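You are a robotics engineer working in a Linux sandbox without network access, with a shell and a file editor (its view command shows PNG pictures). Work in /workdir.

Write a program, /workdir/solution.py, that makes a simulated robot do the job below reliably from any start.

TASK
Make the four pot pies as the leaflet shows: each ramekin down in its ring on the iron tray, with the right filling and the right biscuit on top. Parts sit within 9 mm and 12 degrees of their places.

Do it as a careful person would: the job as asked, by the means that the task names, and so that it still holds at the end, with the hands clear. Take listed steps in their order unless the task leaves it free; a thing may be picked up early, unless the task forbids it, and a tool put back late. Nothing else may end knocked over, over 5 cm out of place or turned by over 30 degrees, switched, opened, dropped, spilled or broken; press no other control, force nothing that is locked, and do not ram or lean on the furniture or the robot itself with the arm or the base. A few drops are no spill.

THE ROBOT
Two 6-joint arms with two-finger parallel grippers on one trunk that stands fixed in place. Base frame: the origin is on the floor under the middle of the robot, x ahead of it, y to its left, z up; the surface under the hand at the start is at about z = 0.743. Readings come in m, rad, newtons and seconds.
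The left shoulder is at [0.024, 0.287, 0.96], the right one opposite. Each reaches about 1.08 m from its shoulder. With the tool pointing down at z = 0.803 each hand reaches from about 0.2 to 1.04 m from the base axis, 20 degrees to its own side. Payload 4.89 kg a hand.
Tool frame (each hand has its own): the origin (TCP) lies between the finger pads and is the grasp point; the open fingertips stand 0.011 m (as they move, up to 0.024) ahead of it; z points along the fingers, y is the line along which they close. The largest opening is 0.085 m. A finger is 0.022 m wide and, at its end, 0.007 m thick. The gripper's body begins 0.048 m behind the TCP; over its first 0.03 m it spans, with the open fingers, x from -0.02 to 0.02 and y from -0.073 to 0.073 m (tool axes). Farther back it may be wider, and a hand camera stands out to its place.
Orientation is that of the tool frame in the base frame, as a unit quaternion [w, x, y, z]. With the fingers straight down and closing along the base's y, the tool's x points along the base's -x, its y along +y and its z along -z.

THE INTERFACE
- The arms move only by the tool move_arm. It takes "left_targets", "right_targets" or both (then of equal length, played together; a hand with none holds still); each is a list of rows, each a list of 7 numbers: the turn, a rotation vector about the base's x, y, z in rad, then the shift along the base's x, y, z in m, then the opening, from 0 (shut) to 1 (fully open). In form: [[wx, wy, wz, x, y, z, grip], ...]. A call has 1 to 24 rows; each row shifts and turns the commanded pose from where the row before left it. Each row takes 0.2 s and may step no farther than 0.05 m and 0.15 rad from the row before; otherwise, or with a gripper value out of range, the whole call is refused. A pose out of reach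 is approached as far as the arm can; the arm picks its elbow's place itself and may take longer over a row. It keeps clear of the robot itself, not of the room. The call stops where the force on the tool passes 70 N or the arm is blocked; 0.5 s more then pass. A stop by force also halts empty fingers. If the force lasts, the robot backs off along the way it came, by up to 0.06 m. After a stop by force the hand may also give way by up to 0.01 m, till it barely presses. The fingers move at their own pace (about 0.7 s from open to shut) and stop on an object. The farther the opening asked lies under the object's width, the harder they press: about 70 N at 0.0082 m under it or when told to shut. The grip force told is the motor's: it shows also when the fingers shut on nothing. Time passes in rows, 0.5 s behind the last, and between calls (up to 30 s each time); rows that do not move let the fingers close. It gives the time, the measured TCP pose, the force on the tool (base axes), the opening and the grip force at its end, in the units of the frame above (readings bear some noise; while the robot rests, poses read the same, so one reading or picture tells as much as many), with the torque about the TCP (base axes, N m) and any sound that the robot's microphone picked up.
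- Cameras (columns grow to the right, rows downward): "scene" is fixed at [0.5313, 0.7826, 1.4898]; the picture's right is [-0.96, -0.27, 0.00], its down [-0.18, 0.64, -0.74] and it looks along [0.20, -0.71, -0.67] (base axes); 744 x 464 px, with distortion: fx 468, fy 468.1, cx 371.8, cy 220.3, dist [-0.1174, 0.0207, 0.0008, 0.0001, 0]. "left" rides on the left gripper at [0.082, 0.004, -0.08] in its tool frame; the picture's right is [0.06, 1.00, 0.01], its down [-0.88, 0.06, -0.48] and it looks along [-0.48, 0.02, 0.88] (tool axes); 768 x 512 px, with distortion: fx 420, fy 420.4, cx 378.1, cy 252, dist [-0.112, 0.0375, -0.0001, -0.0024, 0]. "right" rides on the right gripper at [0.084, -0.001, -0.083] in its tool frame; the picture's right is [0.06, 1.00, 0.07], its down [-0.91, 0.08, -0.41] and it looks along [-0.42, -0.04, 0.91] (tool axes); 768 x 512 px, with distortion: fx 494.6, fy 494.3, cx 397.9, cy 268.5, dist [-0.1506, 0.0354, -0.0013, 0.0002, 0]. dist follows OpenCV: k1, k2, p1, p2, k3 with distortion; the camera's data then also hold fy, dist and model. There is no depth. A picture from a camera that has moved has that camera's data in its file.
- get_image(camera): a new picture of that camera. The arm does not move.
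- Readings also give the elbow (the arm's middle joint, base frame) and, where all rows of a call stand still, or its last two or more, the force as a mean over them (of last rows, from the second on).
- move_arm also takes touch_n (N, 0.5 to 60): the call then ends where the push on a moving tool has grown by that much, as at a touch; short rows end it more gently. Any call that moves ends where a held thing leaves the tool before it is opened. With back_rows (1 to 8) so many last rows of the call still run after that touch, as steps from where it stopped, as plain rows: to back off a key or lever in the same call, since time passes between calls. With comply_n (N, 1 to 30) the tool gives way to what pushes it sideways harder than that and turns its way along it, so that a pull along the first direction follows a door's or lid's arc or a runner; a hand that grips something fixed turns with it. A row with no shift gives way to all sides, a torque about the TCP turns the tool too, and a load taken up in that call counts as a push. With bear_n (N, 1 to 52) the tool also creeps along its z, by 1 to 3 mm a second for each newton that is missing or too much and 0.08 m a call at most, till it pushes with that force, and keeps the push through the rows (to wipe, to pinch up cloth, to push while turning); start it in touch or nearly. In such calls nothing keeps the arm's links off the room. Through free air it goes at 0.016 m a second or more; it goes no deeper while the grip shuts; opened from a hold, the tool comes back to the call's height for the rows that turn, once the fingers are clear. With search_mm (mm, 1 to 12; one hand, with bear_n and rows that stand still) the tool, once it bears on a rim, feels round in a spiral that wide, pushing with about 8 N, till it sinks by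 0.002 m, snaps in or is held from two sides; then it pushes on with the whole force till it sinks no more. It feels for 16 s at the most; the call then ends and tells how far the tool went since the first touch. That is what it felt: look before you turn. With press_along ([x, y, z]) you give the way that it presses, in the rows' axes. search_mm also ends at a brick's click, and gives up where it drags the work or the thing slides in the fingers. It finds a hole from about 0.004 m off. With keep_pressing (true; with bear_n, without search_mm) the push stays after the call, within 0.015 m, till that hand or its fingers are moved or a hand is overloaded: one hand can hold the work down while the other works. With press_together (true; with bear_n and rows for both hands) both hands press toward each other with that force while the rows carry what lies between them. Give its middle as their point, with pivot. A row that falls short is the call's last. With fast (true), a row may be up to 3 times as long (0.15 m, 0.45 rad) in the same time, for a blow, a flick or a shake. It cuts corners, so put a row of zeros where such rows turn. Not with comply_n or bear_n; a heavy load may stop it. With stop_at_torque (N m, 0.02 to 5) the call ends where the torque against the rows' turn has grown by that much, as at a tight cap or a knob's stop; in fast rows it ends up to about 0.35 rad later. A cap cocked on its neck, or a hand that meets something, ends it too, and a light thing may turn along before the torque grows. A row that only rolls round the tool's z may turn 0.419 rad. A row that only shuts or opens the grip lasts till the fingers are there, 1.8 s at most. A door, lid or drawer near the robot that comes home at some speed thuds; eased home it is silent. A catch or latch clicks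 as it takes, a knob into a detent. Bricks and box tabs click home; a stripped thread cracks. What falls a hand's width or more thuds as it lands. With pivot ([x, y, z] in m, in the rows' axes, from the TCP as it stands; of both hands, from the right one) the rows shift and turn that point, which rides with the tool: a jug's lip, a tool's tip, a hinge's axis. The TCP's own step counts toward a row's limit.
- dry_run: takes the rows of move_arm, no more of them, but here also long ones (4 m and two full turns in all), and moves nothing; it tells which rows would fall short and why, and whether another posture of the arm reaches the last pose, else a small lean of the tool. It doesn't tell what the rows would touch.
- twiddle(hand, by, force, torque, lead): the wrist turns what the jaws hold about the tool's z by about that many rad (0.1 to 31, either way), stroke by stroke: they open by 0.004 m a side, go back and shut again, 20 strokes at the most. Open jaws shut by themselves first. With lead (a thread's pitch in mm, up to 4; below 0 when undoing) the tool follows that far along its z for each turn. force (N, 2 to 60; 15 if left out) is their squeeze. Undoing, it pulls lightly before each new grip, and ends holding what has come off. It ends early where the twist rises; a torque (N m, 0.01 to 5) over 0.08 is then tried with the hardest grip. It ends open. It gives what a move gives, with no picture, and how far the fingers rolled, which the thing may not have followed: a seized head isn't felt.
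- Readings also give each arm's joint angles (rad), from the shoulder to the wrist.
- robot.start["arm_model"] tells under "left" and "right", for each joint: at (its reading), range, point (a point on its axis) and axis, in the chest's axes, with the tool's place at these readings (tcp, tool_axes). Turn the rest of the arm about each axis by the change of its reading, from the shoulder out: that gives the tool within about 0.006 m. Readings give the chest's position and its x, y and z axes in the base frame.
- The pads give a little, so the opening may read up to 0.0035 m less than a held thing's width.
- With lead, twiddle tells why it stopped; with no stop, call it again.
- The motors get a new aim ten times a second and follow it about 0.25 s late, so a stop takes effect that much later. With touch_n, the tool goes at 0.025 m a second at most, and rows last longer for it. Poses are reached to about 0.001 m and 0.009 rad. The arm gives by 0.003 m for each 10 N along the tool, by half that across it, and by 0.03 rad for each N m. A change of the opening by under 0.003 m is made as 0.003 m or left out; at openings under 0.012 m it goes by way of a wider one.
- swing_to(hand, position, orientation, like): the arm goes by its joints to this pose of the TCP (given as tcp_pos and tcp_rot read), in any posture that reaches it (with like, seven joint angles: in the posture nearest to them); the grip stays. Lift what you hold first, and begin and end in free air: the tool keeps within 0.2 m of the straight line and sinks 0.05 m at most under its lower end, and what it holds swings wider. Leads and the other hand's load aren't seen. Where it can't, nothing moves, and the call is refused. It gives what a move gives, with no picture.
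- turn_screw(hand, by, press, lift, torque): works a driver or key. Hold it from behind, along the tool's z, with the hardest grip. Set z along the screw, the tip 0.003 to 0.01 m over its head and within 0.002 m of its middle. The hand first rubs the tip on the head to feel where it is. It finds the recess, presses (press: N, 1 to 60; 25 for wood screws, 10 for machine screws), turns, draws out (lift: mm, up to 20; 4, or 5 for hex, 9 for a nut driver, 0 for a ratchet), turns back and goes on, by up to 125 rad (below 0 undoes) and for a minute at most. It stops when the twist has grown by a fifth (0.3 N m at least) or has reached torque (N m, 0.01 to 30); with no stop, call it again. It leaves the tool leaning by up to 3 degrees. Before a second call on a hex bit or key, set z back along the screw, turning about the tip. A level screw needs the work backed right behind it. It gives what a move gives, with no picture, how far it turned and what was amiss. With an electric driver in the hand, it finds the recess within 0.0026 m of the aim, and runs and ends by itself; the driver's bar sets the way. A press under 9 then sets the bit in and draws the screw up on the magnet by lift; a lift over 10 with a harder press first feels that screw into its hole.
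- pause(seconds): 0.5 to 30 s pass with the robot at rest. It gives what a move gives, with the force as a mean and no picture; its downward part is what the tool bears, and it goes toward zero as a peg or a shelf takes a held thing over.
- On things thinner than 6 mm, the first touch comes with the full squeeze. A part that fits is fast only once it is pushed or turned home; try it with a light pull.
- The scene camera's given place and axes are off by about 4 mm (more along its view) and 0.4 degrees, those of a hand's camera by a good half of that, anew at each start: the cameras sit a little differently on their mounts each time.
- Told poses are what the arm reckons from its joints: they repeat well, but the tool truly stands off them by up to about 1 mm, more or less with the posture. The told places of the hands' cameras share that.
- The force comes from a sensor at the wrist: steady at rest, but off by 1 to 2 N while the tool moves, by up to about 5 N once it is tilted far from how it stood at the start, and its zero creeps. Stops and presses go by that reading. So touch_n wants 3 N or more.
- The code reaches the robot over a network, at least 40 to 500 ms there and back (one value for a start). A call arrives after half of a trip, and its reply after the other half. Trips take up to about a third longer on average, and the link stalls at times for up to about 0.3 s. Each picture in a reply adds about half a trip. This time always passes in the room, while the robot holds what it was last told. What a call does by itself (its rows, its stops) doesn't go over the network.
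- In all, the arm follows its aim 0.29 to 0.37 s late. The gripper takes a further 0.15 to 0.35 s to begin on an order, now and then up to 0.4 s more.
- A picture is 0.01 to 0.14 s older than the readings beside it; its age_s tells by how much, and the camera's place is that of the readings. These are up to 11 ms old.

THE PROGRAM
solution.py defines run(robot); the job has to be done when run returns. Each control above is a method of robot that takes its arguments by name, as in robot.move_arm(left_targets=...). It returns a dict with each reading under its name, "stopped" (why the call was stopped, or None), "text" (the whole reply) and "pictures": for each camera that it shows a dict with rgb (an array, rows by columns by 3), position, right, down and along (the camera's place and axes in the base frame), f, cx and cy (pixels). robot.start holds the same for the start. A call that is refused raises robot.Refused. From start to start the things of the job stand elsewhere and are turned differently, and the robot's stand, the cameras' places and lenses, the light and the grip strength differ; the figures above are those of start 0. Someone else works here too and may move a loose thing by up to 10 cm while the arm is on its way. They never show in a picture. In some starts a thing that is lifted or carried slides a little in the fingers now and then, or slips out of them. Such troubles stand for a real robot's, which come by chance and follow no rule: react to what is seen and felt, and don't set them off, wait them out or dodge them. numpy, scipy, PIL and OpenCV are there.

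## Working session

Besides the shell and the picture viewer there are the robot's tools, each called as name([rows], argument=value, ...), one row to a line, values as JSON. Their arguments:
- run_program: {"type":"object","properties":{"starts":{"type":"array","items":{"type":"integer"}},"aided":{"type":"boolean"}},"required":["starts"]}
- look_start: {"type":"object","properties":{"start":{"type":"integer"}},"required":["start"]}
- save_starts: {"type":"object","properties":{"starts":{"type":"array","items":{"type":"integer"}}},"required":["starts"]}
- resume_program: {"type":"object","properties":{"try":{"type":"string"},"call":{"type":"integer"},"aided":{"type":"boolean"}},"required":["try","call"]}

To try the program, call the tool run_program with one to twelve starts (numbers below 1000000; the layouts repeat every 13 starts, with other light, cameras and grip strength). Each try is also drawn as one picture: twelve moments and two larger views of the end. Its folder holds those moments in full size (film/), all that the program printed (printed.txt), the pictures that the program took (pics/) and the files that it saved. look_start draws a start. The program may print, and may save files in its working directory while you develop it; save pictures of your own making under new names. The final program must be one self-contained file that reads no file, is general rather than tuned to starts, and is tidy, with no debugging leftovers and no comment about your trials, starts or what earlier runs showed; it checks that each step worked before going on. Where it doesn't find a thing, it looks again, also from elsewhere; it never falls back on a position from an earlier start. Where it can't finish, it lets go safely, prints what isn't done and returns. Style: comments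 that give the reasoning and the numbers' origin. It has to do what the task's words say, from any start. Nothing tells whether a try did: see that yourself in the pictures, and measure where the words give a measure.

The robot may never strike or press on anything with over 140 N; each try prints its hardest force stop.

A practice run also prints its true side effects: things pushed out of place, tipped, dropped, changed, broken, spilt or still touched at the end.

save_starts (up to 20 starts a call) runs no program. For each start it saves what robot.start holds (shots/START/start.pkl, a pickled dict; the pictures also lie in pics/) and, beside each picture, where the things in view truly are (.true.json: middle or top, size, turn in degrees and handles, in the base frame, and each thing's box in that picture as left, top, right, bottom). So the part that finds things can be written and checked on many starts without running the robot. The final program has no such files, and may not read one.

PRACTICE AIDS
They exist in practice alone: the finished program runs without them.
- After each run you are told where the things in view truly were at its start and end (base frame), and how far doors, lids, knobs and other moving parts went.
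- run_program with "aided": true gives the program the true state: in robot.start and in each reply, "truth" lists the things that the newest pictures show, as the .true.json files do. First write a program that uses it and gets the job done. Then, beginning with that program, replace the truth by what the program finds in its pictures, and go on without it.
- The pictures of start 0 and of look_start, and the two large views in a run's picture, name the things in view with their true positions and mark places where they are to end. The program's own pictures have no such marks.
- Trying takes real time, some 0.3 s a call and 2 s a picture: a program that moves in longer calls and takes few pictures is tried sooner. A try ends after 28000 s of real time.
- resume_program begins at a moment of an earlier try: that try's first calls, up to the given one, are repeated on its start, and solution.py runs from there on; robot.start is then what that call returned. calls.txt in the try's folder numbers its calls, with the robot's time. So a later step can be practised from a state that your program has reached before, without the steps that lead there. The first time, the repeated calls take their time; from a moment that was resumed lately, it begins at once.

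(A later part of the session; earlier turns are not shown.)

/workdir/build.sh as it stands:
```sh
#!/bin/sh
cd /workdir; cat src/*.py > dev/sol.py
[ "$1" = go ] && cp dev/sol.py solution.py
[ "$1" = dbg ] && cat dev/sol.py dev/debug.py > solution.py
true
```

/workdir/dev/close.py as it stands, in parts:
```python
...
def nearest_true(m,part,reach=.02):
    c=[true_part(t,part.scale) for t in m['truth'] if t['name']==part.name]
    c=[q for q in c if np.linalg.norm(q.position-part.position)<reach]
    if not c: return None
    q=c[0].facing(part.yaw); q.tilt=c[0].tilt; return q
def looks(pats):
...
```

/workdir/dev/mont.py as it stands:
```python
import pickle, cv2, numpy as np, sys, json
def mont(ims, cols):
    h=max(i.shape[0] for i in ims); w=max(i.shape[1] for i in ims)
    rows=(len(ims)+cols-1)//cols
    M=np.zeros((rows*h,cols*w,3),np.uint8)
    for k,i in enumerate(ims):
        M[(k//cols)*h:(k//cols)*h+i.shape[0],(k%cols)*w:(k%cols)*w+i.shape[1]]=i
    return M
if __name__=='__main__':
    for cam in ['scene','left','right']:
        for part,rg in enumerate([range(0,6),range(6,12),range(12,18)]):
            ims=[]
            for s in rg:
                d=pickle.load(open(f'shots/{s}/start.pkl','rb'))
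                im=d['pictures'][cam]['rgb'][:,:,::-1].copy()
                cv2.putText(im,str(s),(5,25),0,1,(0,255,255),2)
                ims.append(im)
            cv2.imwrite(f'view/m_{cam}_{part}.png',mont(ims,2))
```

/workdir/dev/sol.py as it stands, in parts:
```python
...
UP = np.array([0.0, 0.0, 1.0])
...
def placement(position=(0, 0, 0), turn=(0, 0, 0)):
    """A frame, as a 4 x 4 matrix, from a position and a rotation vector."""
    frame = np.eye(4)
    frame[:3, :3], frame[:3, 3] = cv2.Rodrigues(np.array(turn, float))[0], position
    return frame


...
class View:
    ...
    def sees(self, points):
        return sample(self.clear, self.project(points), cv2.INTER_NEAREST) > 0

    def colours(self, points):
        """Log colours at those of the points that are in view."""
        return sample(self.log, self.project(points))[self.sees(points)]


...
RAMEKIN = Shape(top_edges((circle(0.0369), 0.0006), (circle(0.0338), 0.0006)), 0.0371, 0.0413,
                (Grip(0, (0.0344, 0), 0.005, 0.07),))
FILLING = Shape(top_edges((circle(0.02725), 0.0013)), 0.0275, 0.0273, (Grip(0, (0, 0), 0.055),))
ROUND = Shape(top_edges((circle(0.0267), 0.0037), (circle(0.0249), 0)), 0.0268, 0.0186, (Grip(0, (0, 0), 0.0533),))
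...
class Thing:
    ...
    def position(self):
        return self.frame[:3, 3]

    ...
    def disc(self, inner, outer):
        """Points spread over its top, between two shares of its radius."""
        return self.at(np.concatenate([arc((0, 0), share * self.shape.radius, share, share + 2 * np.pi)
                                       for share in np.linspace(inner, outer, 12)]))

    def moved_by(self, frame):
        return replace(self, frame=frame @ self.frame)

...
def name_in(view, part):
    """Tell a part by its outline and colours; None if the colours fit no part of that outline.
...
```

```bash
cd /workdir && cat src/24_tall.py src/26_leaflet.py; cat dev/debug.py dev/truthy.py dev/close.py dev/t_close.py dev/rv.py dev/pm.py dev/sub.py dev/log.sh dev/t_ov.py
```

```text
# ---------------------------------------------------------------- whatever else stands on the table

# Agreement at which a point may be, and surely is, on some thing. Rims and caps reach 0.35 to 0.75.
LIKELY, SURE = 0.17, 0.28


def agreement(views, grid):
    """How well the views agree on the edges at each point of a level grid (at most 1).

    The survey moves along y, so edges that run along y would agree at any height and are left out.
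    """
    total_x, total_y, squares, count = np.zeros((4,) + grid.shape[:2], np.float32)
    for block, image, seen in top_views(views, grid, grey=True):
        gx, gy = cv2.Sobel(image, -1, 0, 1) * seen, cv2.Sobel(image, -1, 1, 0) * seen
        # Every edge that stands out from the grain, whose slope is about 0.12, counts alike.
        strength = np.abs(gy) / np.sqrt(cv2.blur(gy ** 2, (7, 7)) + 0.12 ** 2)
        gain = strength / (cv2.magnitude(gx, gy) + 1e-6)
        total_x[block] += gain * gx
        total_y[block] += gain * gy
        squares[block] += strength ** 2
        count[block] += seen
    # The mean product over all pairs of views. Three views or fewer agree by chance too easily.
    products = (total_x ** 2 + total_y ** 2 - squares) / np.maximum(count * (count - 1), 8)
    return cv2.GaussianBlur(products, (0, 0), 3)


def solid_points(views, table_z):
    """Points on the surfaces of things, up to a tall bottle's height, and how sure each is."""
    layers = []
    for z in table_z + np.arange(0, 0.29, 0.0035):
        grid = ground_grid(WORK_AREA, z, 0.002)
        score = agreement(views, grid)[::3, ::3]
        layers.append(np.c_[grid[::3, ::3][score > LIKELY], score[score > LIKELY]])
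    points, score = np.concatenate(layers)[:, :3], np.concatenate(layers)[:, 3]
    # Chance agreements borrow edges that belong to a better point on the same line of sight.
    wins, sightings = np.zeros((2, len(points)))
    for view in views:
        seen = view.sees(points)
        cells = tuple((view.project(points[seen]) / 8).astype(int).T[::-1])
        best = np.zeros(view.clear[::8, ::8].shape)
        np.maximum.at(best, cells, score[seen])
        wins[seen] += score[seen] > 0.8 * best[cells]
        sightings += seen
    kept = wins >= np.maximum(2, sightings / 2)
    return points[kept], score[kept]


def tall_things(points, score, table_z):
    """The highest point in each 15 mm square that holds something taller than the kit's parts."""
    tall = points[:, 2] > table_z + 0.07
    points, sure = points[tall], points[tall & (score > SURE)]
    # A cap or a rim gives dozens of sure points, chance only two or three.
    sure = sure[cKDTree(sure).query_ball_point(sure, 0.025, return_length=True) >= 8]
    points = points[cKDTree(sure[:, :2]).query(points[:, :2])[0] < 0.02]
    points = points[np.argsort(-points[:, 2])]
    return points[np.unique(np.round(points[:, :2] / 0.015), axis=0, return_index=True)[1]]


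# ---------------------------------------------------------------- the leaflet

# Places on the sheet are counted in sheet widths from the middle of its lower edge,
# so its scale is its width.
SHEET_HEIGHT = 0.715
SHEET_SLOPE = np.radians(60)  # given by its stand
SHEET = Shape(trace([[-0.5, 0], [0.5, 0], [0.5, SHEET_HEIGHT], [-0.5, SHEET_HEIGHT], [-0.5, 0]], 160), period=2 * np.pi)
# Where each ring's part is drawn, in the order of RINGS: the ramekins' walls in step 2,
# the fillings in steps 3 and 4, the biscuits in the view from above.
DRAWN_RAMEKINS = [(-0.144, 0.490), (-0.068, 0.472), (-0.170, 0.442), (-0.095, 0.423)]
DRAWN_FILLINGS = [(0.095, 0.512), (0.171, 0.494), (0.309, 0.474), (0.385, 0.456)]
PLAN_SCALE = 0.779  # sheet widths per metre of the kit, in the view from above
DRAWN_BISCUITS = (0.360, 0.1515) + PLAN_SCALE * RINGS[:, :2]


def find_leaflet(views, points, table_z):
    """The sheet is the one large surface among the solid points that has its stand's slope."""
    points = points[points[:, 2] > table_z + 0.05]
    feet = points - [0, 0, table_z + 0.005]  # the stand holds the sheet 5 mm off the table
    distances = np.arange(0.3, 1.6, 0.002)

    def plane(yaw):
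        distance = feet @ (heading(yaw) - UP / np.tan(SHEET_SLOPE))
        votes = ndimage.gaussian_filter1d(np.histogram(distance, distances)[0].astype(float), 1.5)
        best = distances[votes.argmax()] + 0.001
        return votes.max(), yaw, best, np.abs(distance - best) < 0.005

    votes, yaw, distance, on_plane = max(map(plane, np.radians(np.arange(-60, 61))))
    if votes < 30:  # a sheet gives a few hundred
        return None
    right = heading(yaw - np.pi / 2)
    along = np.sort(points[on_plane] @ right)
    run = max(np.split(along, np.flatnonzero(np.diff(along) > 0.012) + 1), key=len)
    low, high = np.percentile(run, [2, 98])
    foot = distance * heading(yaw) + (low + high) / 2 * right + (table_z + 0.005) * UP
    leaflet = Thing(SHEET, high - low, placement(foot, (yaw - np.pi / 2) * UP) @ placement(turn=(SHEET_SLOPE, 0, 0)))
    near = [view for view in views if view.sees([foot + 0.05 * UP]).all()]
    return best_seen([leaflet.fitted(near, 0.012, lean=0.02, growth=0.05)]) if near else None


def printed(views, leaflet, places):
    """Log colours at places on the sheet, the paper's being zero; None if no view shows them all."""
    paper = leaflet.at(ground_grid([[-0.45, 0.05], [0.45, 0.65]], 0, 0.02)[..., :2].reshape(-1, 2))
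    points = leaflet.at(places)
    colours = [view.colours(points) - np.percentile(view.colours(paper), 70, axis=0)
               for view in views if view.sees(points).all()]
    return np.mean(colours, axis=0) if colours else None


def read_biscuit(brightness, places):
    """The biscuit and quarter turn whose outline best matches a bright figure seen from above."""
    def match(choice):
        name, turn = choice
        outline = moved(PLAN_SCALE * SHAPES[name].outline, placement(turn=turn * UP))[:, :2].astype(np.float32)
        depth = [cv2.pointPolygonTest(outline, place, True) for place in places.tolist()]
        # The black line round the figure takes about 0.003 sheet widths off it.
        return np.corrcoef(np.clip(depth, 0.001, 0.005), brightness)[0, 1]

    return max(((name, turn) for name in SHAPES if "biscuit" in name for turn in np.arange(4) * np.pi / 2),
               key=match)


def read_leaflet(views, leaflet):
    """(ring, part's name, turn on the tray) for each part, in the order of the leaflet's steps.

    None if a drawing is hidden or can't be told for sure.
    """
    spot = ground_grid([[-1, -1], [1.01, 1.01]], 0, 1 / 12)[..., :2].reshape(-1, 2)
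    spot = spot[np.linalg.norm(spot, axis=1) <= 1]
    beside_arrow = np.r_[0.004 * spot - [0.015, 0], 0.004 * spot + [0.015, 0]]
    within_rim = 0.021 * spot
    walls, tops, figures = drawings = [
        [printed(views, leaflet, centre + patch) for centre in np.array(centres)]
        for centres, patch in ((DRAWN_RAMEKINS, beside_arrow), (DRAWN_FILLINGS, spot * [0.016, 0.012]),
                               (DRAWN_BISCUITS, within_rim))]
    if any(colours is None for row in drawings for colours in row):
        return None
    # Red stands about 0.55 over blue on the red ramekin, and as much under it on the blue one.
    redness = [np.median(wall @ [1, 0, -1]) for wall in walls]
    # The kit has two fillings of each kind. The vegetable ones print about 0.18 greener.
    greenness = [np.mean(top @ [-1, 2, -1]) for top in tops]
    if np.diff(np.sort(greenness))[1] < 0.06:
        return None
    ramekins = [(ring, "red ramekin" if red > 0.28 else "blue ramekin" if red < -0.22 else "white ramekin", 0.0)
                for ring, red in enumerate(redness)]
    fillings = [(ring, "vegetable filling" if green > np.median(greenness) else "gravy filling", 0.0)
                for ring, green in enumerate(greenness)]
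    biscuits = [(ring, *read_biscuit(np.exp(figure[:, 1]), within_rim)) for ring, figure in enumerate(figures)]
    return ramekins + fillings + biscuits


# ---- dev logging
import time as _time
np.set_printoptions(precision=1, suppress=True, linewidth=200)
def _wrap(owner, name, after):
    f = getattr(owner, name) if not isinstance(owner, dict) else owner[name]
    def g(*a, **k):
        r = f(*a, **k); after(r, *a, **k); return r
    if isinstance(owner, dict): owner[name] = g
    else: setattr(owner, name, g)
def _d(p, q):
    return 'None' if p is None else '%s yaw %.1f sl %.1f sup %.2f' % ((p.position - q.position) * 1000, np.degrees(wrap(p.yaw - q.yaw)), np.degrees(p.slant), p.support)
_G = globals(); _S = dict(pics=0, t=0, calls=0)
def _note(r, arm, reply):
    _S['t'] = reply['time_s']; _S['f'] = np.array(reply[arm.side + '_force']); _S['calls'] += 1
    if 'thud' in reply.get('text', '') or 'ound' in reply.get('text', ''): print('   SOUND', [l for l in reply['text'].split('\n') if 'thud' in l or 'ound' in l])
_wrap(Arm, 'note', _note)
def _pic(r, arm): _S['pics'] += 1; _S['calls'] += 1
_wrap(Arm, 'picture', _pic)
def _fol(r, arm, poses, *a, **k):
    e = arm.pose - poses[-1]
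    if r or np.abs(e[:3]).max() > .002: print('   follow', e[:3] * 1000, np.degrees(e[3:]), _S['f'], r and r[:60])
_wrap(Arm, 'follow', _fol)
_wrap(_G, 'confirmed', lambda r, part, view: print('   confirmed', part.name, 'pic', _S['pics'], _d(r, part), '' if r else (_d(q := part.fitted([view], .006), part), name_in(view, q))))
_wrap(_G, 'find_load', lambda r, arm, view: print('   load pic', _S['pics'], _d(r, arm.load.moved_by(arm.tool)), 'F %.1f w %.1f' % (arm.squeeze, arm.opening * 1000)))
_wrap(_G, 'grip_food', lambda r, arm, part, width: print('   grip under %.1f read %.1f F %.1f' % ((width - arm.asked_opening) * 1000, (width - arm.opening) * 1000, arm.squeeze)))
_wrap(Cook, 'aim', lambda r, c, goal, view: print('   aim', _d(r, goal)))
_wrap(Cook, 'read', lambda r, c: print('recipe', _S['pics'], [(n[:1] + n.split()[1][:1], round(np.degrees(t))) for _, n, t in r]))
_wrap(Cook, 'survey', lambda r, c: print('survey', c.table.tray and (c.table.tray.position * 1000, round(np.degrees(c.table.tray.yaw), 1), round(c.table.tray.scale, 3)), len(c.table.parts), [a.mount[:3] * 1000 for a in c.arms]))
_wrap(Cook, 'look_around', lambda r, c, place: print('around', _S['pics'], place[:2] * 1000, len(c.table.parts), [(p.name, p.position * 1000, round(np.degrees(p.slant))) for p in c.table.loose() if apart(p.position, place) < .2]))
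_wrap(Table, 'plan', lambda r, t, arms, part, goal: print('t %.0f call %d plan' % (_S['t'], _S['calls'] - 2), part.name, part.position * 1000, r and (r.arm.side, round(r.cost, 2), np.degrees(r.arm.pose_of(r.part.frame @ r.hold)[3:]), np.degrees(r.arm.pose_of(r.goal.frame @ r.hold)[3:4]))))
import pickle as _pk
_L = {}
def _t(t): return t and (t.name, t.scale, t.frame)
def _picture(arm):
    d = arm.robot.get_image(camera=arm.side); _S['pics'] += 1; _S['calls'] += 1
    T = _S['cook'].table
    _L[_S['pics']] = dict(side=arm.side, tool=arm.tool, opening=arm.opening, asked=arm.asked_opening, squeeze=arm.squeeze, mount=arm.mount, truth=d.get('truth'), load=_t(arm.load), tray=_t(T.tray), leaflet=_t(T.leaflet), parts=[_t(p) for p in T.parts], recipe=T.recipe, call=_S['calls'] - 2)
    return d['pictures'][arm.side]
Arm.picture = _picture
_wrap(Cook, '__init__', lambda r, c, robot: _S.update(cook=c))
_wrap(_G, 'confirmed', lambda r, part, view: _L[_S['pics']].update(expect=_t(part), seen=_t(r)))
_wrap(_G, 'find_load', lambda r, arm, view: _L[_S['pics']].update(held=_t(r)))
_wrap(Cook, 'aim', lambda r, c, goal, view: _L[_S['pics']].update(goal=_t(goal), aim=_t(r)))
_run = run
def run(robot):
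    try: _run(robot)
    finally:
        _L['tall'] = _S['cook'].table.tall
        _pk.dump(_L, open('looks.pkl', 'wb'))
        print('cpu', _time.process_time()); print(' ' * 2500)


# ---- dev: truth overrides
MAX_MOVES = 18
def _true(part, reach):
    best = None
    for t in _L[_S['pics']]['truth']:
        if t['name'] != part.name: continue
        f = placement([*t['centre'][:2], t['centre'][2] + part.height / 2], np.radians(t['yaw']) * UP) @ placement([0, -{HEART: -.0036, STAR: .0027}.get(part.shape, 0) * part.scale, 0])
        q = replace(part, frame=f, support=1.).facing(part.yaw)
        d = np.linalg.norm(q.position - part.position)
        if d < reach and t['tilt'] < 25: reach, best = d, q
    return best
confirmed = lambda part, view: _true(part, .012)
find_load = lambda arm, view: _true(arm.load.moved_by(arm.tool), .02) if holds(arm) else None
def _aim(self, goal, view):
    rim = [p for p in self.table.stack_at(goal.position) if p.shape is RAMEKIN]
    if not rim: return goal
    base = _true(rim[0], .012)
    if not base: self.tray_in_doubt = True; raise Setback('base moved')
    return goal.moved_by(placement((base.position - goal.position) * [1, 1, 0]))
Cook.aim = _aim
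def _c(r, part, view):
    _L[_S['pics']].update(expect=_t(part), seen=_t(r)); print('   confirmed', part.name, 'pic', _S['pics'], _d(r, part))
def _h(r, arm, view):
    _L[_S['pics']].update(held=_t(r)); print('   load pic', _S['pics'], _d(r, arm.load.moved_by(arm.tool)), 'F %.1f w %.1f' % (arm.squeeze, arm.opening * 1000))
_wrap(_G, 'confirmed', _c); _wrap(_G, 'find_load', _h)
_wrap(Cook, 'aim', lambda r, c, goal, view: _L[_S['pics']].update(goal=_t(goal), aim=_t(r)))
"""close-range looks of aided runs, with the truth"""
from rv import *
def true_part(t,sc):
    sh=SHAPES[t['name']]
    f=placement([*t['centre'][:2],(t['centre'][2]+sum(t['foot_top_z']))/3+sh.height*sc/2 if t['tilt']<1 else t['centre'][2]+sh.height*sc/2],np.radians(t['yaw'])*UP)@placement([0,-{HEART:-.0036,STAR:.0027}.get(sh,0)*sc,0])
    p=Thing(sh,sc,f,t['name']); p.tilt=t['tilt']; return p
def nearest_true(m,part,reach=.02):
    c=[true_part(t,part.scale) for t in m['truth'] if t['name']==part.name]
    c=[q for q in c if np.linalg.norm(q.position-part.position)<reach]
    if not c: return None
    q=c[0].facing(part.yaw); q.tilt=c[0].tilt; return q
def looks(pats):
    for d in sorted(x for p in pats for x in glob.glob('/workdir/runs/'+p+'*')):
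        L=pickle.load(open(d+'/looks.pkl','rb')); seen=set()
        fs=[f for f in sorted(glob.glob(d+'/pics/*.png')) if not os.path.basename(f).startswith('000')]
        for n,m in L.items():
            if n=='tall' or not ('expect' in m or m['load']): continue
            key=(tuple(np.round(m['tool'][:3,3]/.03)),bool(m['load']),(m['load'] or m['expect'])[0])
            if key in seen: continue
            seen.add(key)
            def mk(n=n,m=m):
                p=loadpic(fs[n-1]); v=View(p,m['side'],m['tool'],m['opening']); v.correct(m['mount']); v.rgb=p['rgb']; return v
            tray=thing(m['tray'])
            if m['load']: kind='held'; e=thing(m['load']).moved_by(m['tool'])
            else:
                e=thing(m['expect']); kind='placed' if apart(e.position,tray.position)<.1 else 'pick'
            yield d[-11:].replace('_start','/')+':%d'%n,kind,m,mk,e,tray
def report(E):
    for k in sorted(E):
        a=np.array([e[1:] for e in E[k]],float); w=np.argsort(a[:,-1])[:2]
        print(f'{k:16} n{len(a):3}',a.mean(0)[:-1].round(1),'sd',a.std(0)[:-1].round(1),'max',np.abs(a).max(0)[:-1].round(1),E[k][np.hypot(a[:,0],a[:,1]).argmax()][0],'sup',np.percentile(a[:,-1],[0,10,50]),E[k][w[0]][0])
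def err(m,p,q,foot=False):
    """error along the camera's heading, across it, and up"""
    h=-m['tool'][:2,0]; h=h/np.linalg.norm(h); d=((p.position+p.foot)-(q.position+q.foot))*500
    return [d[:2]@h,d[:2]@[-h[1],h[0]],d[2],np.degrees(p.slant)-getattr(q,'tilt',0),p.support]
from close import *
import sys
E={}
for tag,kind,m,mk,e,tray in looks(sys.argv[1:]):
    q=nearest_true(m,e)
    if not q: continue
    v=mk(); nm=e.name.split()[-1] if 'ramekin' in e.name else e.name.split()[0]
    if kind!='held':
        E.setdefault(kind+' '+nm,[]).append([tag]+err(m,max([e.fitted([v],.006),e.fitted([v],.003)],key=lambda p:p.support),q))
        if kind=='pick': E.setdefault('prior '+nm,[]).append([tag]+err(m,e,q))
    else:
        soft=e.shape is not RAMEKIN
        h=e.fitted([v],.006,lean=.1,rise=.0005 if soft else .003,growth=.03*soft)
        E.setdefault('held '+nm,[]).append([tag]+err(m,h,q)); E.setdefault('hprior '+nm,[]).append([tag]+err(m,e,q))
        v.hide(h.hull())
        if soft:
            rim=min((thing(p) for p in m['parts'] if 'ramekin' in p[0]),key=lambda p:apart(p.position,e.position)); r=nearest_true(m,rim)
            if r: E.setdefault('aim rim',[]).append([tag]+err(m,rim.fitted([v],.003,rise=0,lean=0),r))
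        else:
            for p in m['parts']: v.hide(thing(p).hull())
            t=[t for t in m['truth'] if 'tray' in t['name']][0]; tt=replace(tray,frame=placement([*t['centre'][:2],tray.position[2]]))
            E.setdefault('aim tray',[]).append([tag]+err(m,tray.fitted([v],.003,rise=0,lean=0),tt)); E.setdefault('prior tray',[]).append([tag]+err(m,tray,tt))
report(E)
"""views of a run's pictures; the tool frame is rebuilt from the camera's place"""
from cam import *
import glob,os,sol,re
from sol import *
np.set_printoptions(precision=2,suppress=True,linewidth=200)
def camframe(p):
    f=np.eye(4); f[:3,:3]=np.array([p['right'],p['down'],p['along']]).T; f[:3,3]=p['position']; return f
def rview(run,n,opening=.085,mount=None):
    d=glob.glob('/workdir/runs/'+run+'*')[0]
    fs=[f for f in sorted(glob.glob(d+'/pics/*.png')) if not os.path.basename(f).startswith('000')]
    f=fs[n-1]; p=loadpic(f)
    m=pickle.load(open(d+'/looks.pkl','rb'))[n]
    v=View(p,m['side'],m['tool'],m['opening']); v.correct(m['mount'] if mount is None else mount); v.rgb=p['rgb']; v.m=m
    return v
def thing(t): return Thing(SHAPES.get(t[0]) or (TRAY if t[1]>.8 else SHEET),t[1],t[2],t[0])
def draw(v,pts,col,im=None,k=2):
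    im=cv2.resize(v.rgb,None,fx=k,fy=k,interpolation=cv2.INTER_CUBIC) if im is None else im
    for p in (v.project(pts)+.5)*k-.5: cv2.circle(im,tuple(np.round(p).astype(int)),1,col,-1)
    return im
import sys,glob,cv2,numpy as np,os
d=glob.glob('/workdir/runs/'+sys.argv[1]+'*')[0]
fs=[f for f in sorted(glob.glob(d+'/pics/*.png')) if not os.path.basename(f).startswith('000')]
ims=[cv2.putText(cv2.imread(fs[int(n)-1]),n,(10,30),0,1,(0,255,255),2) for n in sys.argv[2:]]
c=2 if len(ims)<=4 else 3
while len(ims)%c: ims.append(ims[0]*0)
m=np.vstack([np.hstack(ims[i:i+c]) for i in range(0,len(ims),c)])
cv2.imwrite('/workdir/view/a.png',cv2.resize(m,None,fx=1400/m.shape[1],fy=1400/m.shape[1],interpolation=cv2.INTER_AREA))
def sub(p,*pairs):
    s=open('/workdir/src/'+p).read()
    for a,b in zip(pairs[::2],pairs[1::2]):
        assert s.count(a)==1,(p,a,s.count(a)); s=s.replace(a,b)
    open('/workdir/src/'+p,'w').write(s)
def between(p,a,b,new):
    s=open('/workdir/src/'+p).read()
    i=s.index(a); j=s.index(b,i) if b else len(s)
    open('/workdir/src/'+p,'w').write(s[:i]+new+s[j:])
#!/bin/sh
grep -v '^\.\.\.\|^  *$' /workdir/runs/$1*/printed.txt | sed 's/np.float64//g; s/array//g; s/stopped in row [0-9]* ([a-z]* hand)://; s/the force on the tool chang.*/TOUCH/' | cut -c1-${2:-150}
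from close import *
from mont import mont
import sys
ims=[]
for tag,kind,m,mk,e,tray in looks(sorted({a[:3] for a in sys.argv[1:]})):
    if tag not in sys.argv[1:]: continue
    q=nearest_true(m,e) or e; v=mk(); im=draw(v,q.edges()[:,0],(255,0,255)); draw(v,q.hull()[35:],(0,255,255),im)
    im[cv2.resize(v.clear,None,fx=2,fy=2)==0,2]+=40
    if kind=='held' and e.shape is not RAMEKIN:
        rim=min((thing(p) for p in m['parts'] if 'ramekin' in p[0]),key=lambda p:apart(p.position,e.position)); draw(v,rim.edges()[:,0],(255,255,0),im)
    c=(v.project((q.position+q.foot)/2)*2).astype(int); r=int(np.ptp(v.project(q.hull()),axis=0).max()*1.35)
    im=np.pad(im,((r,r),(r,r),(0,0)))[c[1]:c[1]+2*r,c[0]:c[0]+2*r]
    ims.append(cv2.putText(cv2.resize(im,(480,480),interpolation=cv2.INTER_AREA),tag+' t%d'%getattr(q,'tilt',-1),(5,20),0,.6,(255,255,0),2))
save('a',mont(ims,3))
```

```bash
cd /workdir; ls runs; nproc; free -g
```

```text
002_start1
003_start0
004_start0
005_start0
006_start1
006_start10
006_start11
006_start13
006_start2
006_start3
006_start4
006_start5
006_start6
006_start7
006_start8
006_start9
007_start14
007_start15
007_start16
007_start17
007_start18
007_start19
007_start20
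007_start21
007_start22
007_start23
007_start24
007_start25
008_start21
009_start14
009_start15
009_start22
010_start26
010_start27
010_start28
010_start29
010_start30
010_start38
2
               total        used        free      shared  buff/cache   available
Mem:               3           0           3           0           0           3
Swap:              0           0           0
```

```bash
cd /workdir && ./build.sh && cd dev && time python t_close.py 009 010; ./log.sh 010_start26 140 | head -70
```

```text
aim rim          n 48 [ 0.2 -0.1 -0.   0.1] sd [0.6 0.4 0.3 0.2] max [1.4 1.1 0.8 0.6] 010/28:50 sup [0.   0.83 0.96] 010/29:56
aim tray         n 32 [ 1.  -0.1  0.   0. ] sd [1.1 0.5 0.  0. ] max [3.2 1.3 0.  0. ] 010/30:32 sup [0.   0.63 0.82] 010/28:38
held gravy       n 13 [ 0.3 -0.1  0.1  2.5] sd [1.1 0.9 0.6 2.2] max [2.6 1.6 1.1 7.8] 010/38:58 sup [0.57 0.6  0.84] 009/14:44
held heart       n  5 [-0.4 -0.1 -0.1  1. ] sd [0.6 0.5 0.2 1.1] max [1.2 0.9 0.5 3.1] 010/26:62 sup [0.81 0.86 0.98] 010/30:62
held ramekin     n 32 [-0.6 -0.   1.4  1.9] sd [1.8 2.8 3.  1.5] max [5.4 6.8 7.6 5.5] 010/38:43 sup [0.57 0.77 0.94] 009/22:111
held round       n 11 [0.6 0.2 0.  3.5] sd [1.1 0.6 0.7 3.1] max [ 2.7  1.1  2.1 10.9] 010/28:59 sup [0.32 0.39 0.52] 010/26:59
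held star        n  5 [-0.8 -0.2  0.3  1.5] sd [0.9 0.6 0.4 1. ] max [1.9 1.2 1.  2.2] 010/38:70 sup [0.74 0.76 0.8 ] 010/28:65
held vegetable   n 14 [-0.2 -0.1  0.4  1. ] sd [0.8 0.5 1.  1.3] max [1.5 1.5 2.6 3.5] 009/14:158 sup [0.76 0.76 0.88] 009/22:117
hprior gravy     n 13 [-0.4  0.2  0.1  0.3] sd [0.5 0.7 0.5 0.5] max [1.3 1.3 0.9 1.7] 010/28:53 sup [0. 0. 0.] 009/14:44
hprior heart     n  5 [ 0.3 -0.3 -0.1  0.3] sd [0.4 0.2 0.2 0.3] max [0.9 0.6 0.6 0.6] 010/38:67 sup [0. 0. 0.] 010/26:62
hprior ramekin   n 32 [ 0.  -0.2  0.2  0.1] sd [0.6 0.8 1.4 0.4] max [1.4 2.2 6.5 0.9] 010/27:41 sup [0. 0. 0.] 009/14:32
hprior round     n 11 [-0.1  0.2 -0.1 -0.1] sd [0.4 0.5 0.6 0.4] max [0.9 0.9 1.9 0.7] 010/28:56 sup [0. 0. 0.] 009/14:164
hprior star      n  5 [ 0.1 -0.5  0.1 -2.3] sd [0.7 0.4 0.4 4.9] max [ 0.9  0.9  0.8 12. ] 010/38:70 sup [0. 0. 0.] 010/26:70
hprior vegetable n 14 [ 0.1 -0.2  0.5  0. ] sd [0.8 0.5 0.9 0.6] max [2.1 1.2 2.5 1.8] 010/38:52 sup [0. 0. 0.] 009/14:158
pick gravy       n 13 [-0.2 -0.1  0.4  1.6] sd [0.4 0.5 0.5 1.1] max [0.9 1.1 1.8 3.6] 010/28:43 sup [0.84 0.86 0.93] 009/14:154
pick heart       n  5 [-0.6 -0.1  0.   0.4] sd [0.5 0.7 0.5 0.2] max [1.1 1.2 0.6 0.8] 010/28:61 sup [0.97 0.98 0.99] 010/38:66
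pick ramekin     n 34 [ 0.3 -0.1 -0.4  0.3] sd [0.5 0.5 0.5 0.2] max [1.  1.1 1.4 0.6] 010/30:34 sup [0.74 0.91 0.96] 009/15:31
pick round       n 11 [ 0.5 -0.2  0.2  1.1] sd [0.7 0.4 0.8 1.6] max [1.5 0.8 2.  6.1] 010/28:55 sup [0.65 0.7  0.76] 010/38:63
pick star        n  5 [-0.2  0.2 -1.   0.3] sd [0.2 0.3 0.2 0.5] max [0.5 0.6 1.2 0.9] 010/38:69 sup [0.89 0.91 0.96] 010/28:64
pick vegetable   n 14 [-0.  -0.2  0.5  0.8] sd [0.4 0.5 0.7 0.7] max [0.7 1.  1.8 3.3] 009/14:157 sup [0.83 0.95 0.97] 009/14:157
placed gravy     n 12 [ 0.6  0.  -0.8  3. ] sd [1.  0.6 1.4 1.9] max [2.7 1.3 4.4 7.8] 009/14:156 sup [0.79 0.8  0.86] 009/14:153
placed heart     n  5 [-1.   0.1  0.7  0.5] sd [0.5 0.7 0.5 0.2] max [1.7 0.9 1.5 0.8] 010/26:63 sup [0.99 0.99 0.99] 010/28:63
placed ramekin   n 32 [ 0.  -0.4 -0.1  0.4] sd [0.4 0.4 0.4 0.2] max [0.9 1.4 1.2 0.8] 009/14:39 sup [0.85 0.92 0.97] 009/22:112
placed round     n 10 [-0.8  0.   2.3  2.3] sd [1.3 0.4 2.  2.2] max [3.4 0.7 5.6 7.9] 010/28:60 sup [0.67 0.68 0.76] 010/29:57
placed star      n  5 [-0.7  0.2  0.   0.5] sd [0.2 0.6 0.4 0.3] max [1.1 0.9 0.5 1.1] 010/29:66 sup [0.93 0.94 0.97] 010/28:66
placed vegetable n 13 [ 0.5 -0.3 -1.3  3.2] sd [1.6 0.5 3.2 2. ] max [ 5.1  1.1 10.2  6.5] 010/38:53 sup [0.79 0.8  0.87] 010/28:48
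prior gravy      n 13 [ 0.1 -0.1  0.3  1.3] sd [0.5 0.7 0.3 1.2] max [1.2 1.2 0.8 4.7] 010/38:57 sup [0. 0. 0.] 009/14:43
prior heart      n  5 [ 0.1 -0.1 -2.   0.6] sd [0.4 0.6 0.6 0.6] max [0.6 0.9 2.6 1.8] 010/29:61 sup [0. 0. 0.] 010/26:61
prior ramekin    n 34 [ 0.  -0.2 -0.8  0.4] sd [0.8 0.8 0.5 0.2] max [1.5 2.  1.5 1. ] 010/27:40 sup [0. 0. 0.] 009/14:31
prior round      n 11 [ 0.1 -0.3 -0.7  1.6] sd [0.4 0.6 0.2 0.9] max [0.7 1.1 1.  3.2] 010/29:58 sup [0. 0. 0.] 009/14:163
prior star       n  5 [ 0.2  0.3 -2.3  0.2] sd [0.4 0.7 0.4 0.4] max [0.7 1.  2.7 0.6] 010/38:69 sup [0. 0. 0.] 010/26:69
prior tray       n 32 [-0.1  0.1  0.   0. ] sd [0.7 0.5 0.  0. ] max [1.8 1.6 0.  0. ] 009/14:41 sup [0. 0. 0.] 009/14:32
prior vegetable  n 14 [ 0.2 -0.2 -0.7  0.9] sd [0.6 0.5 0.4 0.5] max [1.3 1.  1.2 2.3] 010/28:49 sup [0. 0. 0.] 009/14:157
survey (([847.9,   3.1, 743.9]), (-67.5), (1.0)) 12 [([0.4, 3. , 1.9]), ([1.6, 0.7, 1.9])]
recipe 30 [('wr', 0), ('wr', 0), ('rr', 0), ('br', 0), ('vf', 0), ('gf', 0), ('gf', 0), ('vf', 0), ('rb', 90), ('rb', 0), ('hb', 0), ('sb', 
t 128 call 66 plan white ramekin [724.8 264.1 783.2] ('left', (0.03), ([ 0., -4.,  0.]), ([-7.5]))
   confirmed white ramekin pic 31 [-0.8 -0.1  1.5] yaw 0.0 sl 0.0 sup 1.00
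   load pic 32 [-0.6  0.2 -1.2] yaw 0.0 sl 0.0 sup 1.00 F 62.7 w 5.4
   follow [ 0.3  0.1 10.7] [-0.1  0.   0.1] [-0.1  0.2 -1.6]  TOUCH
   confirmed white ramekin pic 33 [ 0.3  0.6 -1.5] yaw 0.0 sl 0.0 sup 1.00
t 151 call 78 plan white ramekin [843.1 439.4 783.2] ('left', (0.25), ([-75.,   4.,  10.]), ([-82.5]))
   confirmed white ramekin pic 34 [-0.1  0.6  1.4] yaw 0.0 sl 0.0 sup 1.00
   load pic 35 [-0.2 -1.1 -0.1] yaw 0.0 sl 0.0 sup 1.00 F 62.5 w 5.4
   follow [ 0.2 -0.3 12. ] [-0.2 -0.1 -0. ] [-0.3 -0.2 -0.1]  TOUCH
   confirmed white ramekin pic 36 [ 0.3  0.2 -1.5] yaw 0.0 sl 0.0 sup 1.00
t 178 call 91 plan red ramekin [644.7 417.  783.4] ('left', (0.03), ([-90.,   4.,  -0.]), ([-82.5]))
   confirmed red ramekin pic 37 [-0.7 -0.   1.2] yaw 0.0 sl 0.0 sup 1.00
   load pic 38 [-0.3  0.5 -6.5] yaw 0.0 sl 0.0 sup 1.00 F 62.2 w 5.4
   follow [-0.6  0.3 10.7] [ 0.1  0.3 -0.3] [-0.9 -0.2  0.3]  TOUCH
   confirmed red ramekin pic 39 [-0.   0.5 -1.5] yaw 0.0 sl 0.0 sup 1.00
t 203 call 104 plan blue ramekin [928.2 280.2 783.8] ('left', (0.02), ([-75.,   4.,   0.]), ([-67.5]))
   confirmed blue ramekin pic 40 [-0.2 -0.2  0.8] yaw 0.0 sl 0.0 sup 1.00
   load pic 41 [-0.7  0.3 -0.4] yaw 0.0 sl 0.0 sup 1.00 F 62.3 w 5.4
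   follow [-0.2 -0.5 11.3] [ 0.1  0.  -0.1] [-0.5 -0.3  0.8]  TOUCH
   confirmed blue ramekin pic 42 [-0.  -0.9 -1.5] yaw 0.0 sl 0.0 sup 1.00
t 228 call 117 plan vegetable filling [ 848.7 -211.8  778.1] ('right', (0.41), ([-45.,   0.,  20.]), ([7.5]))
   confirmed vegetable filling pic 43 [-0.7 -0.2  0.5] yaw 0.0 sl 0.0 sup 1.00
   grip under 4.5 read 3.3 F 4.7
   load pic 44 [0.6 0.1 0.1] yaw 0.0 sl 0.0 sup 1.00 F 4.8 w 51.7
   confirmed vegetable filling pic 45 [-1.  -1.  -1.5] yaw 0.0 sl 0.0 sup 1.00
t 258 call 131 plan gravy filling [ 956.1 -308.6  778.8] ('right', (0.28), ([-30.,   0.,  10.]), ([-7.5]))
   confirmed gravy filling pic 46 [-0.1 -0.4 -0.1] yaw 0.0 sl 0.0 sup 1.00
   grip under 4.5 read 3.0 F 3.1
   load pic 47 [-0.1 -0.5  0.4] yaw 0.0 sl 0.0 sup 1.00 F 3.2 w 52.0
   confirmed gravy filling pic 48 [ 1.   1.  -1.5] yaw 0.0 sl 0.0 sup 1.00
t 280 call 143 plan gravy filling [ 850.4 -380.2  779.1] ('right', (0.02), ([-15.,   0.,   0.]), ([-7.5]))
   confirmed gravy filling pic 49 [-0.4 -0.8 -0.4] yaw 0.0 sl 0.0 sup 1.00
   grip under 4.5 read 3.0 F 5.0
   load pic 50 [ 0.3 -0.7 -0. ] yaw 0.0 sl 0.0 sup 1.00 F 4.1 w 51.7
   confirmed gravy filling pic 51 [ 0.   0.  -1.5] yaw 0.0 sl 0.0 sup 1.00
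t 306 call 156 plan vegetable filling [ 759.1 -215.5  777.8] ('right', (0.02), ([45.,  0.,  0.]), ([52.5]))
   confirmed vegetable filling pic 52 [-0.1 -0.5  0.9] yaw 0.0 sl 0.0 sup 1.00
   grip under 4.5 read 3.7 F 5.7
   load pic 53 [-0.3  0.2 -0.1] yaw 0.0 sl 0.0 sup 1.00 F 4.9 w 51.3
   confirmed vegetable filling pic 54 [-1.   1.  -1.5] yaw 0.0 sl 0.0 sup 1.00
t 325 call 168 plan round biscuit [ 864.8 -283.9  769.1] ('right', (0.38), ([60.,  0., 20.]), ([52.5]))
   confirmed round biscuit pic 55 [ 0.2 -0.1  0.2] yaw 0.0 sl 0.0 sup 1.00
   grip under 0.8 read -0.4 F 4.8
   load pic 56 [ 0.5 -0.7  0.6] yaw 0.0 sl 0.0 sup 1.00 F 4.3 w 53.0
   confirmed round biscuit pic 57 [ 0.   0.  -1.5] yaw 0.0 sl 0.0 sup 1.00
t 349 call 181 plan round biscuit [ 741.5 -297.7  769. ] ('right', (0.27), ([30.,  0., 10.]), ([22.5]))
   confirmed round biscuit pic 58 [-0.5  0.7  0.3] yaw 0.0 sl 0.0 sup 1.00
   grip under 1.3 read 0.3 F 4.7
   load pic 59 [ 0.2 -0.5 -0.1] yaw 0.0 sl 0.0 sup 1.00 F 4.7 w 53.0
   confirmed round biscuit pic 60 [ 0.   1.  -1.5] yaw 0.0 sl 0.0 sup 1.00
t 376 call 196 plan heart biscuit [ 933.6 -233.6  768.7] ('right', (0.06), ([21.,  0.,  0.]), ([-17.9]))
   confirmed heart biscuit pic 61 [ 0.2 -0.2  0.6] yaw -0.4 sl 0.0 sup 1.00
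   grip under 0.8 read -0.3 F 2.6
   load pic 62 [ 0.1 -0.   0.1] yaw 0.8 sl 0.0 sup 1.00 F 2.4 w 47.6
   confirmed heart biscuit pic 63 [-0.7 -0.7 -1.5] yaw -0.5 sl 0.0 sup 1.00
t 398 call 209 plan star biscuit [ 852.3 -502.3  759.9] ('right', (0.3), ([-41.4,   0. ,   0. ]), ([-31.5]))
   confirmed star biscuit pic 64 None
Looking again, because the star biscuit isn't where it was.
around 68 [ 849.6 -505.6] 12 [('star biscuit', ([ 825.1, -570.4,  759.6]), 1)]
t 418 call 222 plan star biscuit [ 825.1 -570.4  759.6] ('right', (0.3), ([-35.6,   0. ,   0. ]), ([-31.5]))
   confirmed star biscuit pic 69 [-0.6 -0.5  1.7] yaw -0.4 sl 0.0 sup 1.00
   grip under 0.8 read -0.3 F 3.1
   load pic 70 [ 0.3 -0.3  0.4] yaw 0.6 sl 0.0 sup 1.00 F 2.9 w 49.3
   confirmed star biscuit pic 71 [-0.4 -0.7 -1.5] yaw -0.5 sl 0.0 sup 1.00
around 75 [847.9   3.1] 10 []
survey (([847.8,   3.2, 743.7]), (-67.5), (0.999)) 10 [([-0. ,  2.9,  1.5]), ([1.3, 0.2, 2. ])]
survey (([847.8,   3.1, 743.8]), (-67.5), (1.0)) 10 [([0.4, 3.1, 1.7]), ([1.4, 0.4, 1.7])]
survey (([847.9,   3.1, 743.7]), (-67.5), (1.0)) 10 [([0.6, 2.9, 1.6]), ([1.4, 0.5, 1.7])]
real	0m10.245s
user	0m10.068s
sys	0m0.164s
```

```bash
cd /workdir/dev && python t_ov.py 010/26:38 010/38:43 010/26:47 010/26:44 010/26:59 010/26:62 010/26:48 010/26:60 010/26:70
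```

```text
(no output)
```

View /workdir/view/a.png

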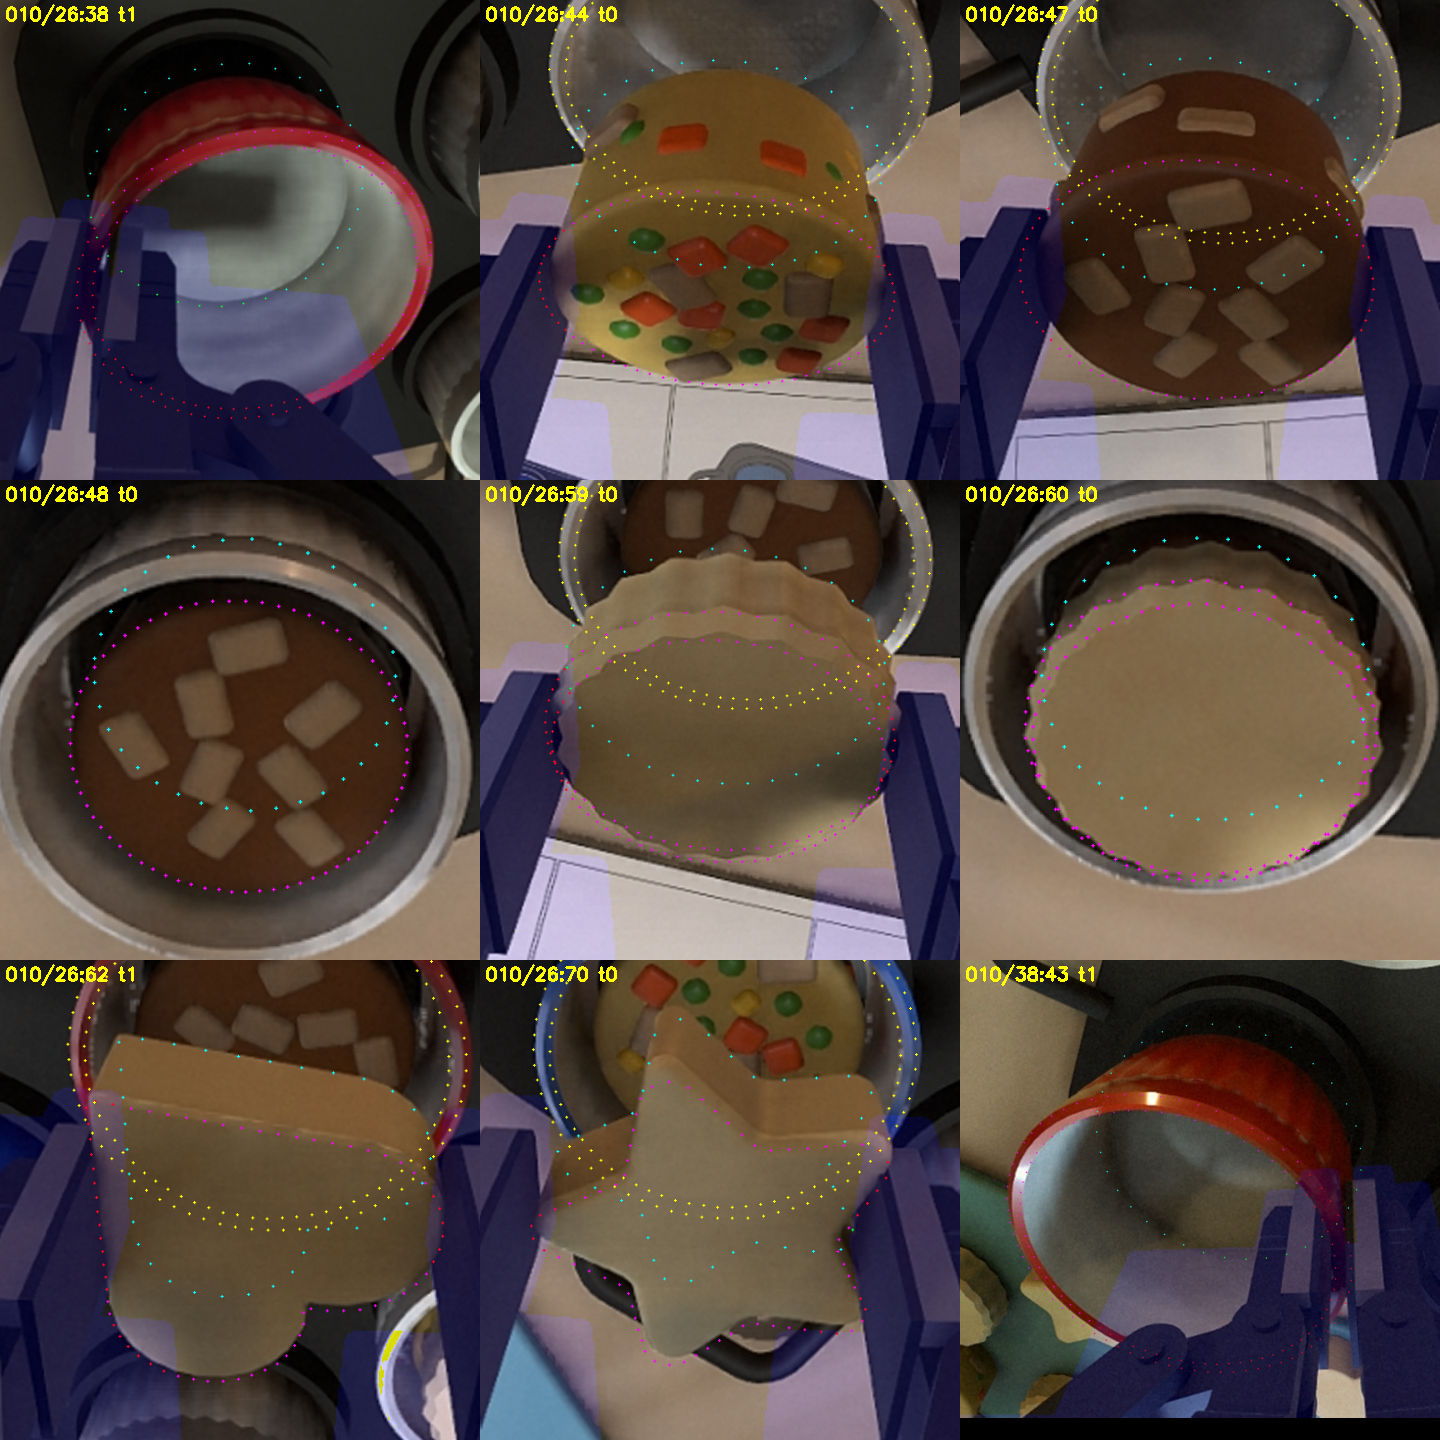

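```bash
cd /workdir/dev && cat > t_name.py <<'EOF'
from close import *
import sys
def feats(view,part):
    points = part.disc(0.1, 0.45 if part.shape.period else 0.8)
    points = points[view.sees(points)]
    if len(points)<200: return None
    face = view.colours(points)
    lightness = np.median(face[:, 0]) - np.percentile(view.log[::8, ::8, 0], 85)
    if part.shape is RAMEKIN:
        redness = (np.median(view.colours(part.disc(0.94, 0.965)), 0) - np.median(face, 0)) @ [1, 0, -1]
        return [lightness,redness,0,0,0,0,0]
    ramp = np.c_[points[:, :2] - part.position[:2], np.ones(len(points))]
    red, green, _ = (face - ramp @ np.linalg.lstsq(ramp, face, rcond=None)[0]).T
    pale, usual, carrot = np.percentile(red - green, [4, 50, 94])
    dark, middle, light = np.percentile(green, [10, 50, 90])
    return [lightness,np.median(face@[1,0,-1]),carrot-usual,light-middle,usual-pale,light-dark,carrot-pale]
E={};N={}
for tag,kind,m,mk,e,tray in looks(sys.argv[1:]):
    q=nearest_true(m,e)
    if not q or kind=='held': continue
    v=mk(); k=kind+' '+e.name.split()[0]
    E.setdefault(k,[]).append(feats(v,q)); N.setdefault(k,Counter())[(name_in(v,q) or 'None').split()[0]]+=1
    if kind=='placed' and q.shape in (RAMEKIN,FILLING):
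        sh=FILLING if q.shape is RAMEKIN else ROUND
        g=replace(q,shape=sh).moved_by(placement(UP*(-.009 if sh is FILLING else .0186)))
        k='absent on '+e.name.split()[-1 if sh is FILLING else 0]
        E.setdefault(k,[]).append(feats(v,g)); N.setdefault(k,Counter())[(name_in(v,g) or 'None').split()[0]]+=1
print('light warm/red carrot-usual light-mid usual-pale light-dark carrot-pale')
for k in sorted(E):
    a=np.array([x for x in E[k] if x]); print(f'{k:20}',' '.join('%5.2f..%5.2f'%(lo,hi) for lo,hi in zip(a.min(0),a.max(0)) if lo or hi),dict(N[k]))
EOF
python t_name.py 009 010
```

```text
light warm/red carrot-usual light-mid usual-pale light-dark carrot-pale
absent on gravy      -0.92..-0.42  0.43.. 0.81  0.08.. 0.21  0.35.. 0.56  0.15.. 0.22  0.54.. 0.71  0.25.. 0.39 {'None': 12}
absent on ramekin    -0.80..-0.08 -0.04.. 0.37  0.01.. 0.06  0.07.. 0.32  0.01.. 0.05  0.28.. 0.59  0.02.. 0.11 {'None': 32}
absent on vegetable  -0.63..-0.05  0.57.. 1.15  0.44.. 0.64  0.11.. 0.26  0.28.. 0.55  0.44.. 0.65  0.77.. 1.18 {'None': 13}
pick blue            -0.48..-0.21 -1.05..-0.65 {'blue': 8}
pick gravy           -0.62..-0.05  0.40.. 0.93  0.06.. 0.11  0.39.. 0.53  0.15.. 0.21  0.53.. 0.74  0.22.. 0.30 {'gravy': 13}
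pick heart           -0.26.. 0.18  0.20.. 0.72  0.01.. 0.02  0.02.. 0.07  0.01.. 0.03  0.03.. 0.12  0.02.. 0.04 {'heart': 5}
pick red             -0.66..-0.16  0.62.. 1.36 {'red': 8}
pick round           -0.22.. 0.52  0.31.. 0.57  0.01.. 0.03  0.01.. 0.10  0.01.. 0.02  0.02.. 0.27  0.01.. 0.04 {'round': 9, 'None': 2}
pick star            -0.23.. 0.23  0.32.. 0.55  0.01.. 0.02  0.01.. 0.03  0.01.. 0.02  0.03.. 0.08  0.02.. 0.04 {'star': 5}
pick vegetable       -0.35.. 0.22  0.53.. 0.92  0.54.. 0.69  0.08.. 0.19  0.42.. 0.61  0.47.. 0.59  1.01.. 1.27 {'vegetable': 14}
pick white           -0.85..-0.05 -0.13.. 0.15 {'white': 18}
placed blue          -0.51..-0.12 -1.12..-0.90 {'blue': 8}
placed gravy         -0.91..-0.35  0.50.. 0.96  0.06.. 0.09  0.36.. 0.55  0.15.. 0.18  0.54.. 0.68  0.21.. 0.27 {'gravy': 12}
placed heart         -0.43..-0.20  0.46.. 0.64  0.01.. 0.02  0.02.. 0.08  0.01.. 0.03  0.03.. 0.12  0.02.. 0.04 {'heart': 5}
placed red           -0.70..-0.21  0.64.. 1.39 {'red': 8}
placed round         -0.38.. 0.17  0.36.. 0.80  0.01.. 0.03  0.01.. 0.13  0.01.. 0.05  0.03.. 0.19  0.02.. 0.07 {'round': 10}
placed star          -0.33..-0.14  0.42.. 0.72  0.01.. 0.02  0.01.. 0.02  0.01.. 0.04  0.02.. 0.07  0.01.. 0.05 {'star': 5}
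placed vegetable     -0.63.. 0.00  0.55.. 1.17  0.55.. 0.67  0.08.. 0.20  0.44.. 0.55  0.46.. 0.57  1.01.. 1.22 {'vegetable': 13}
placed white         -0.69..-0.09 -0.10.. 0.05 {'white': 16}
```

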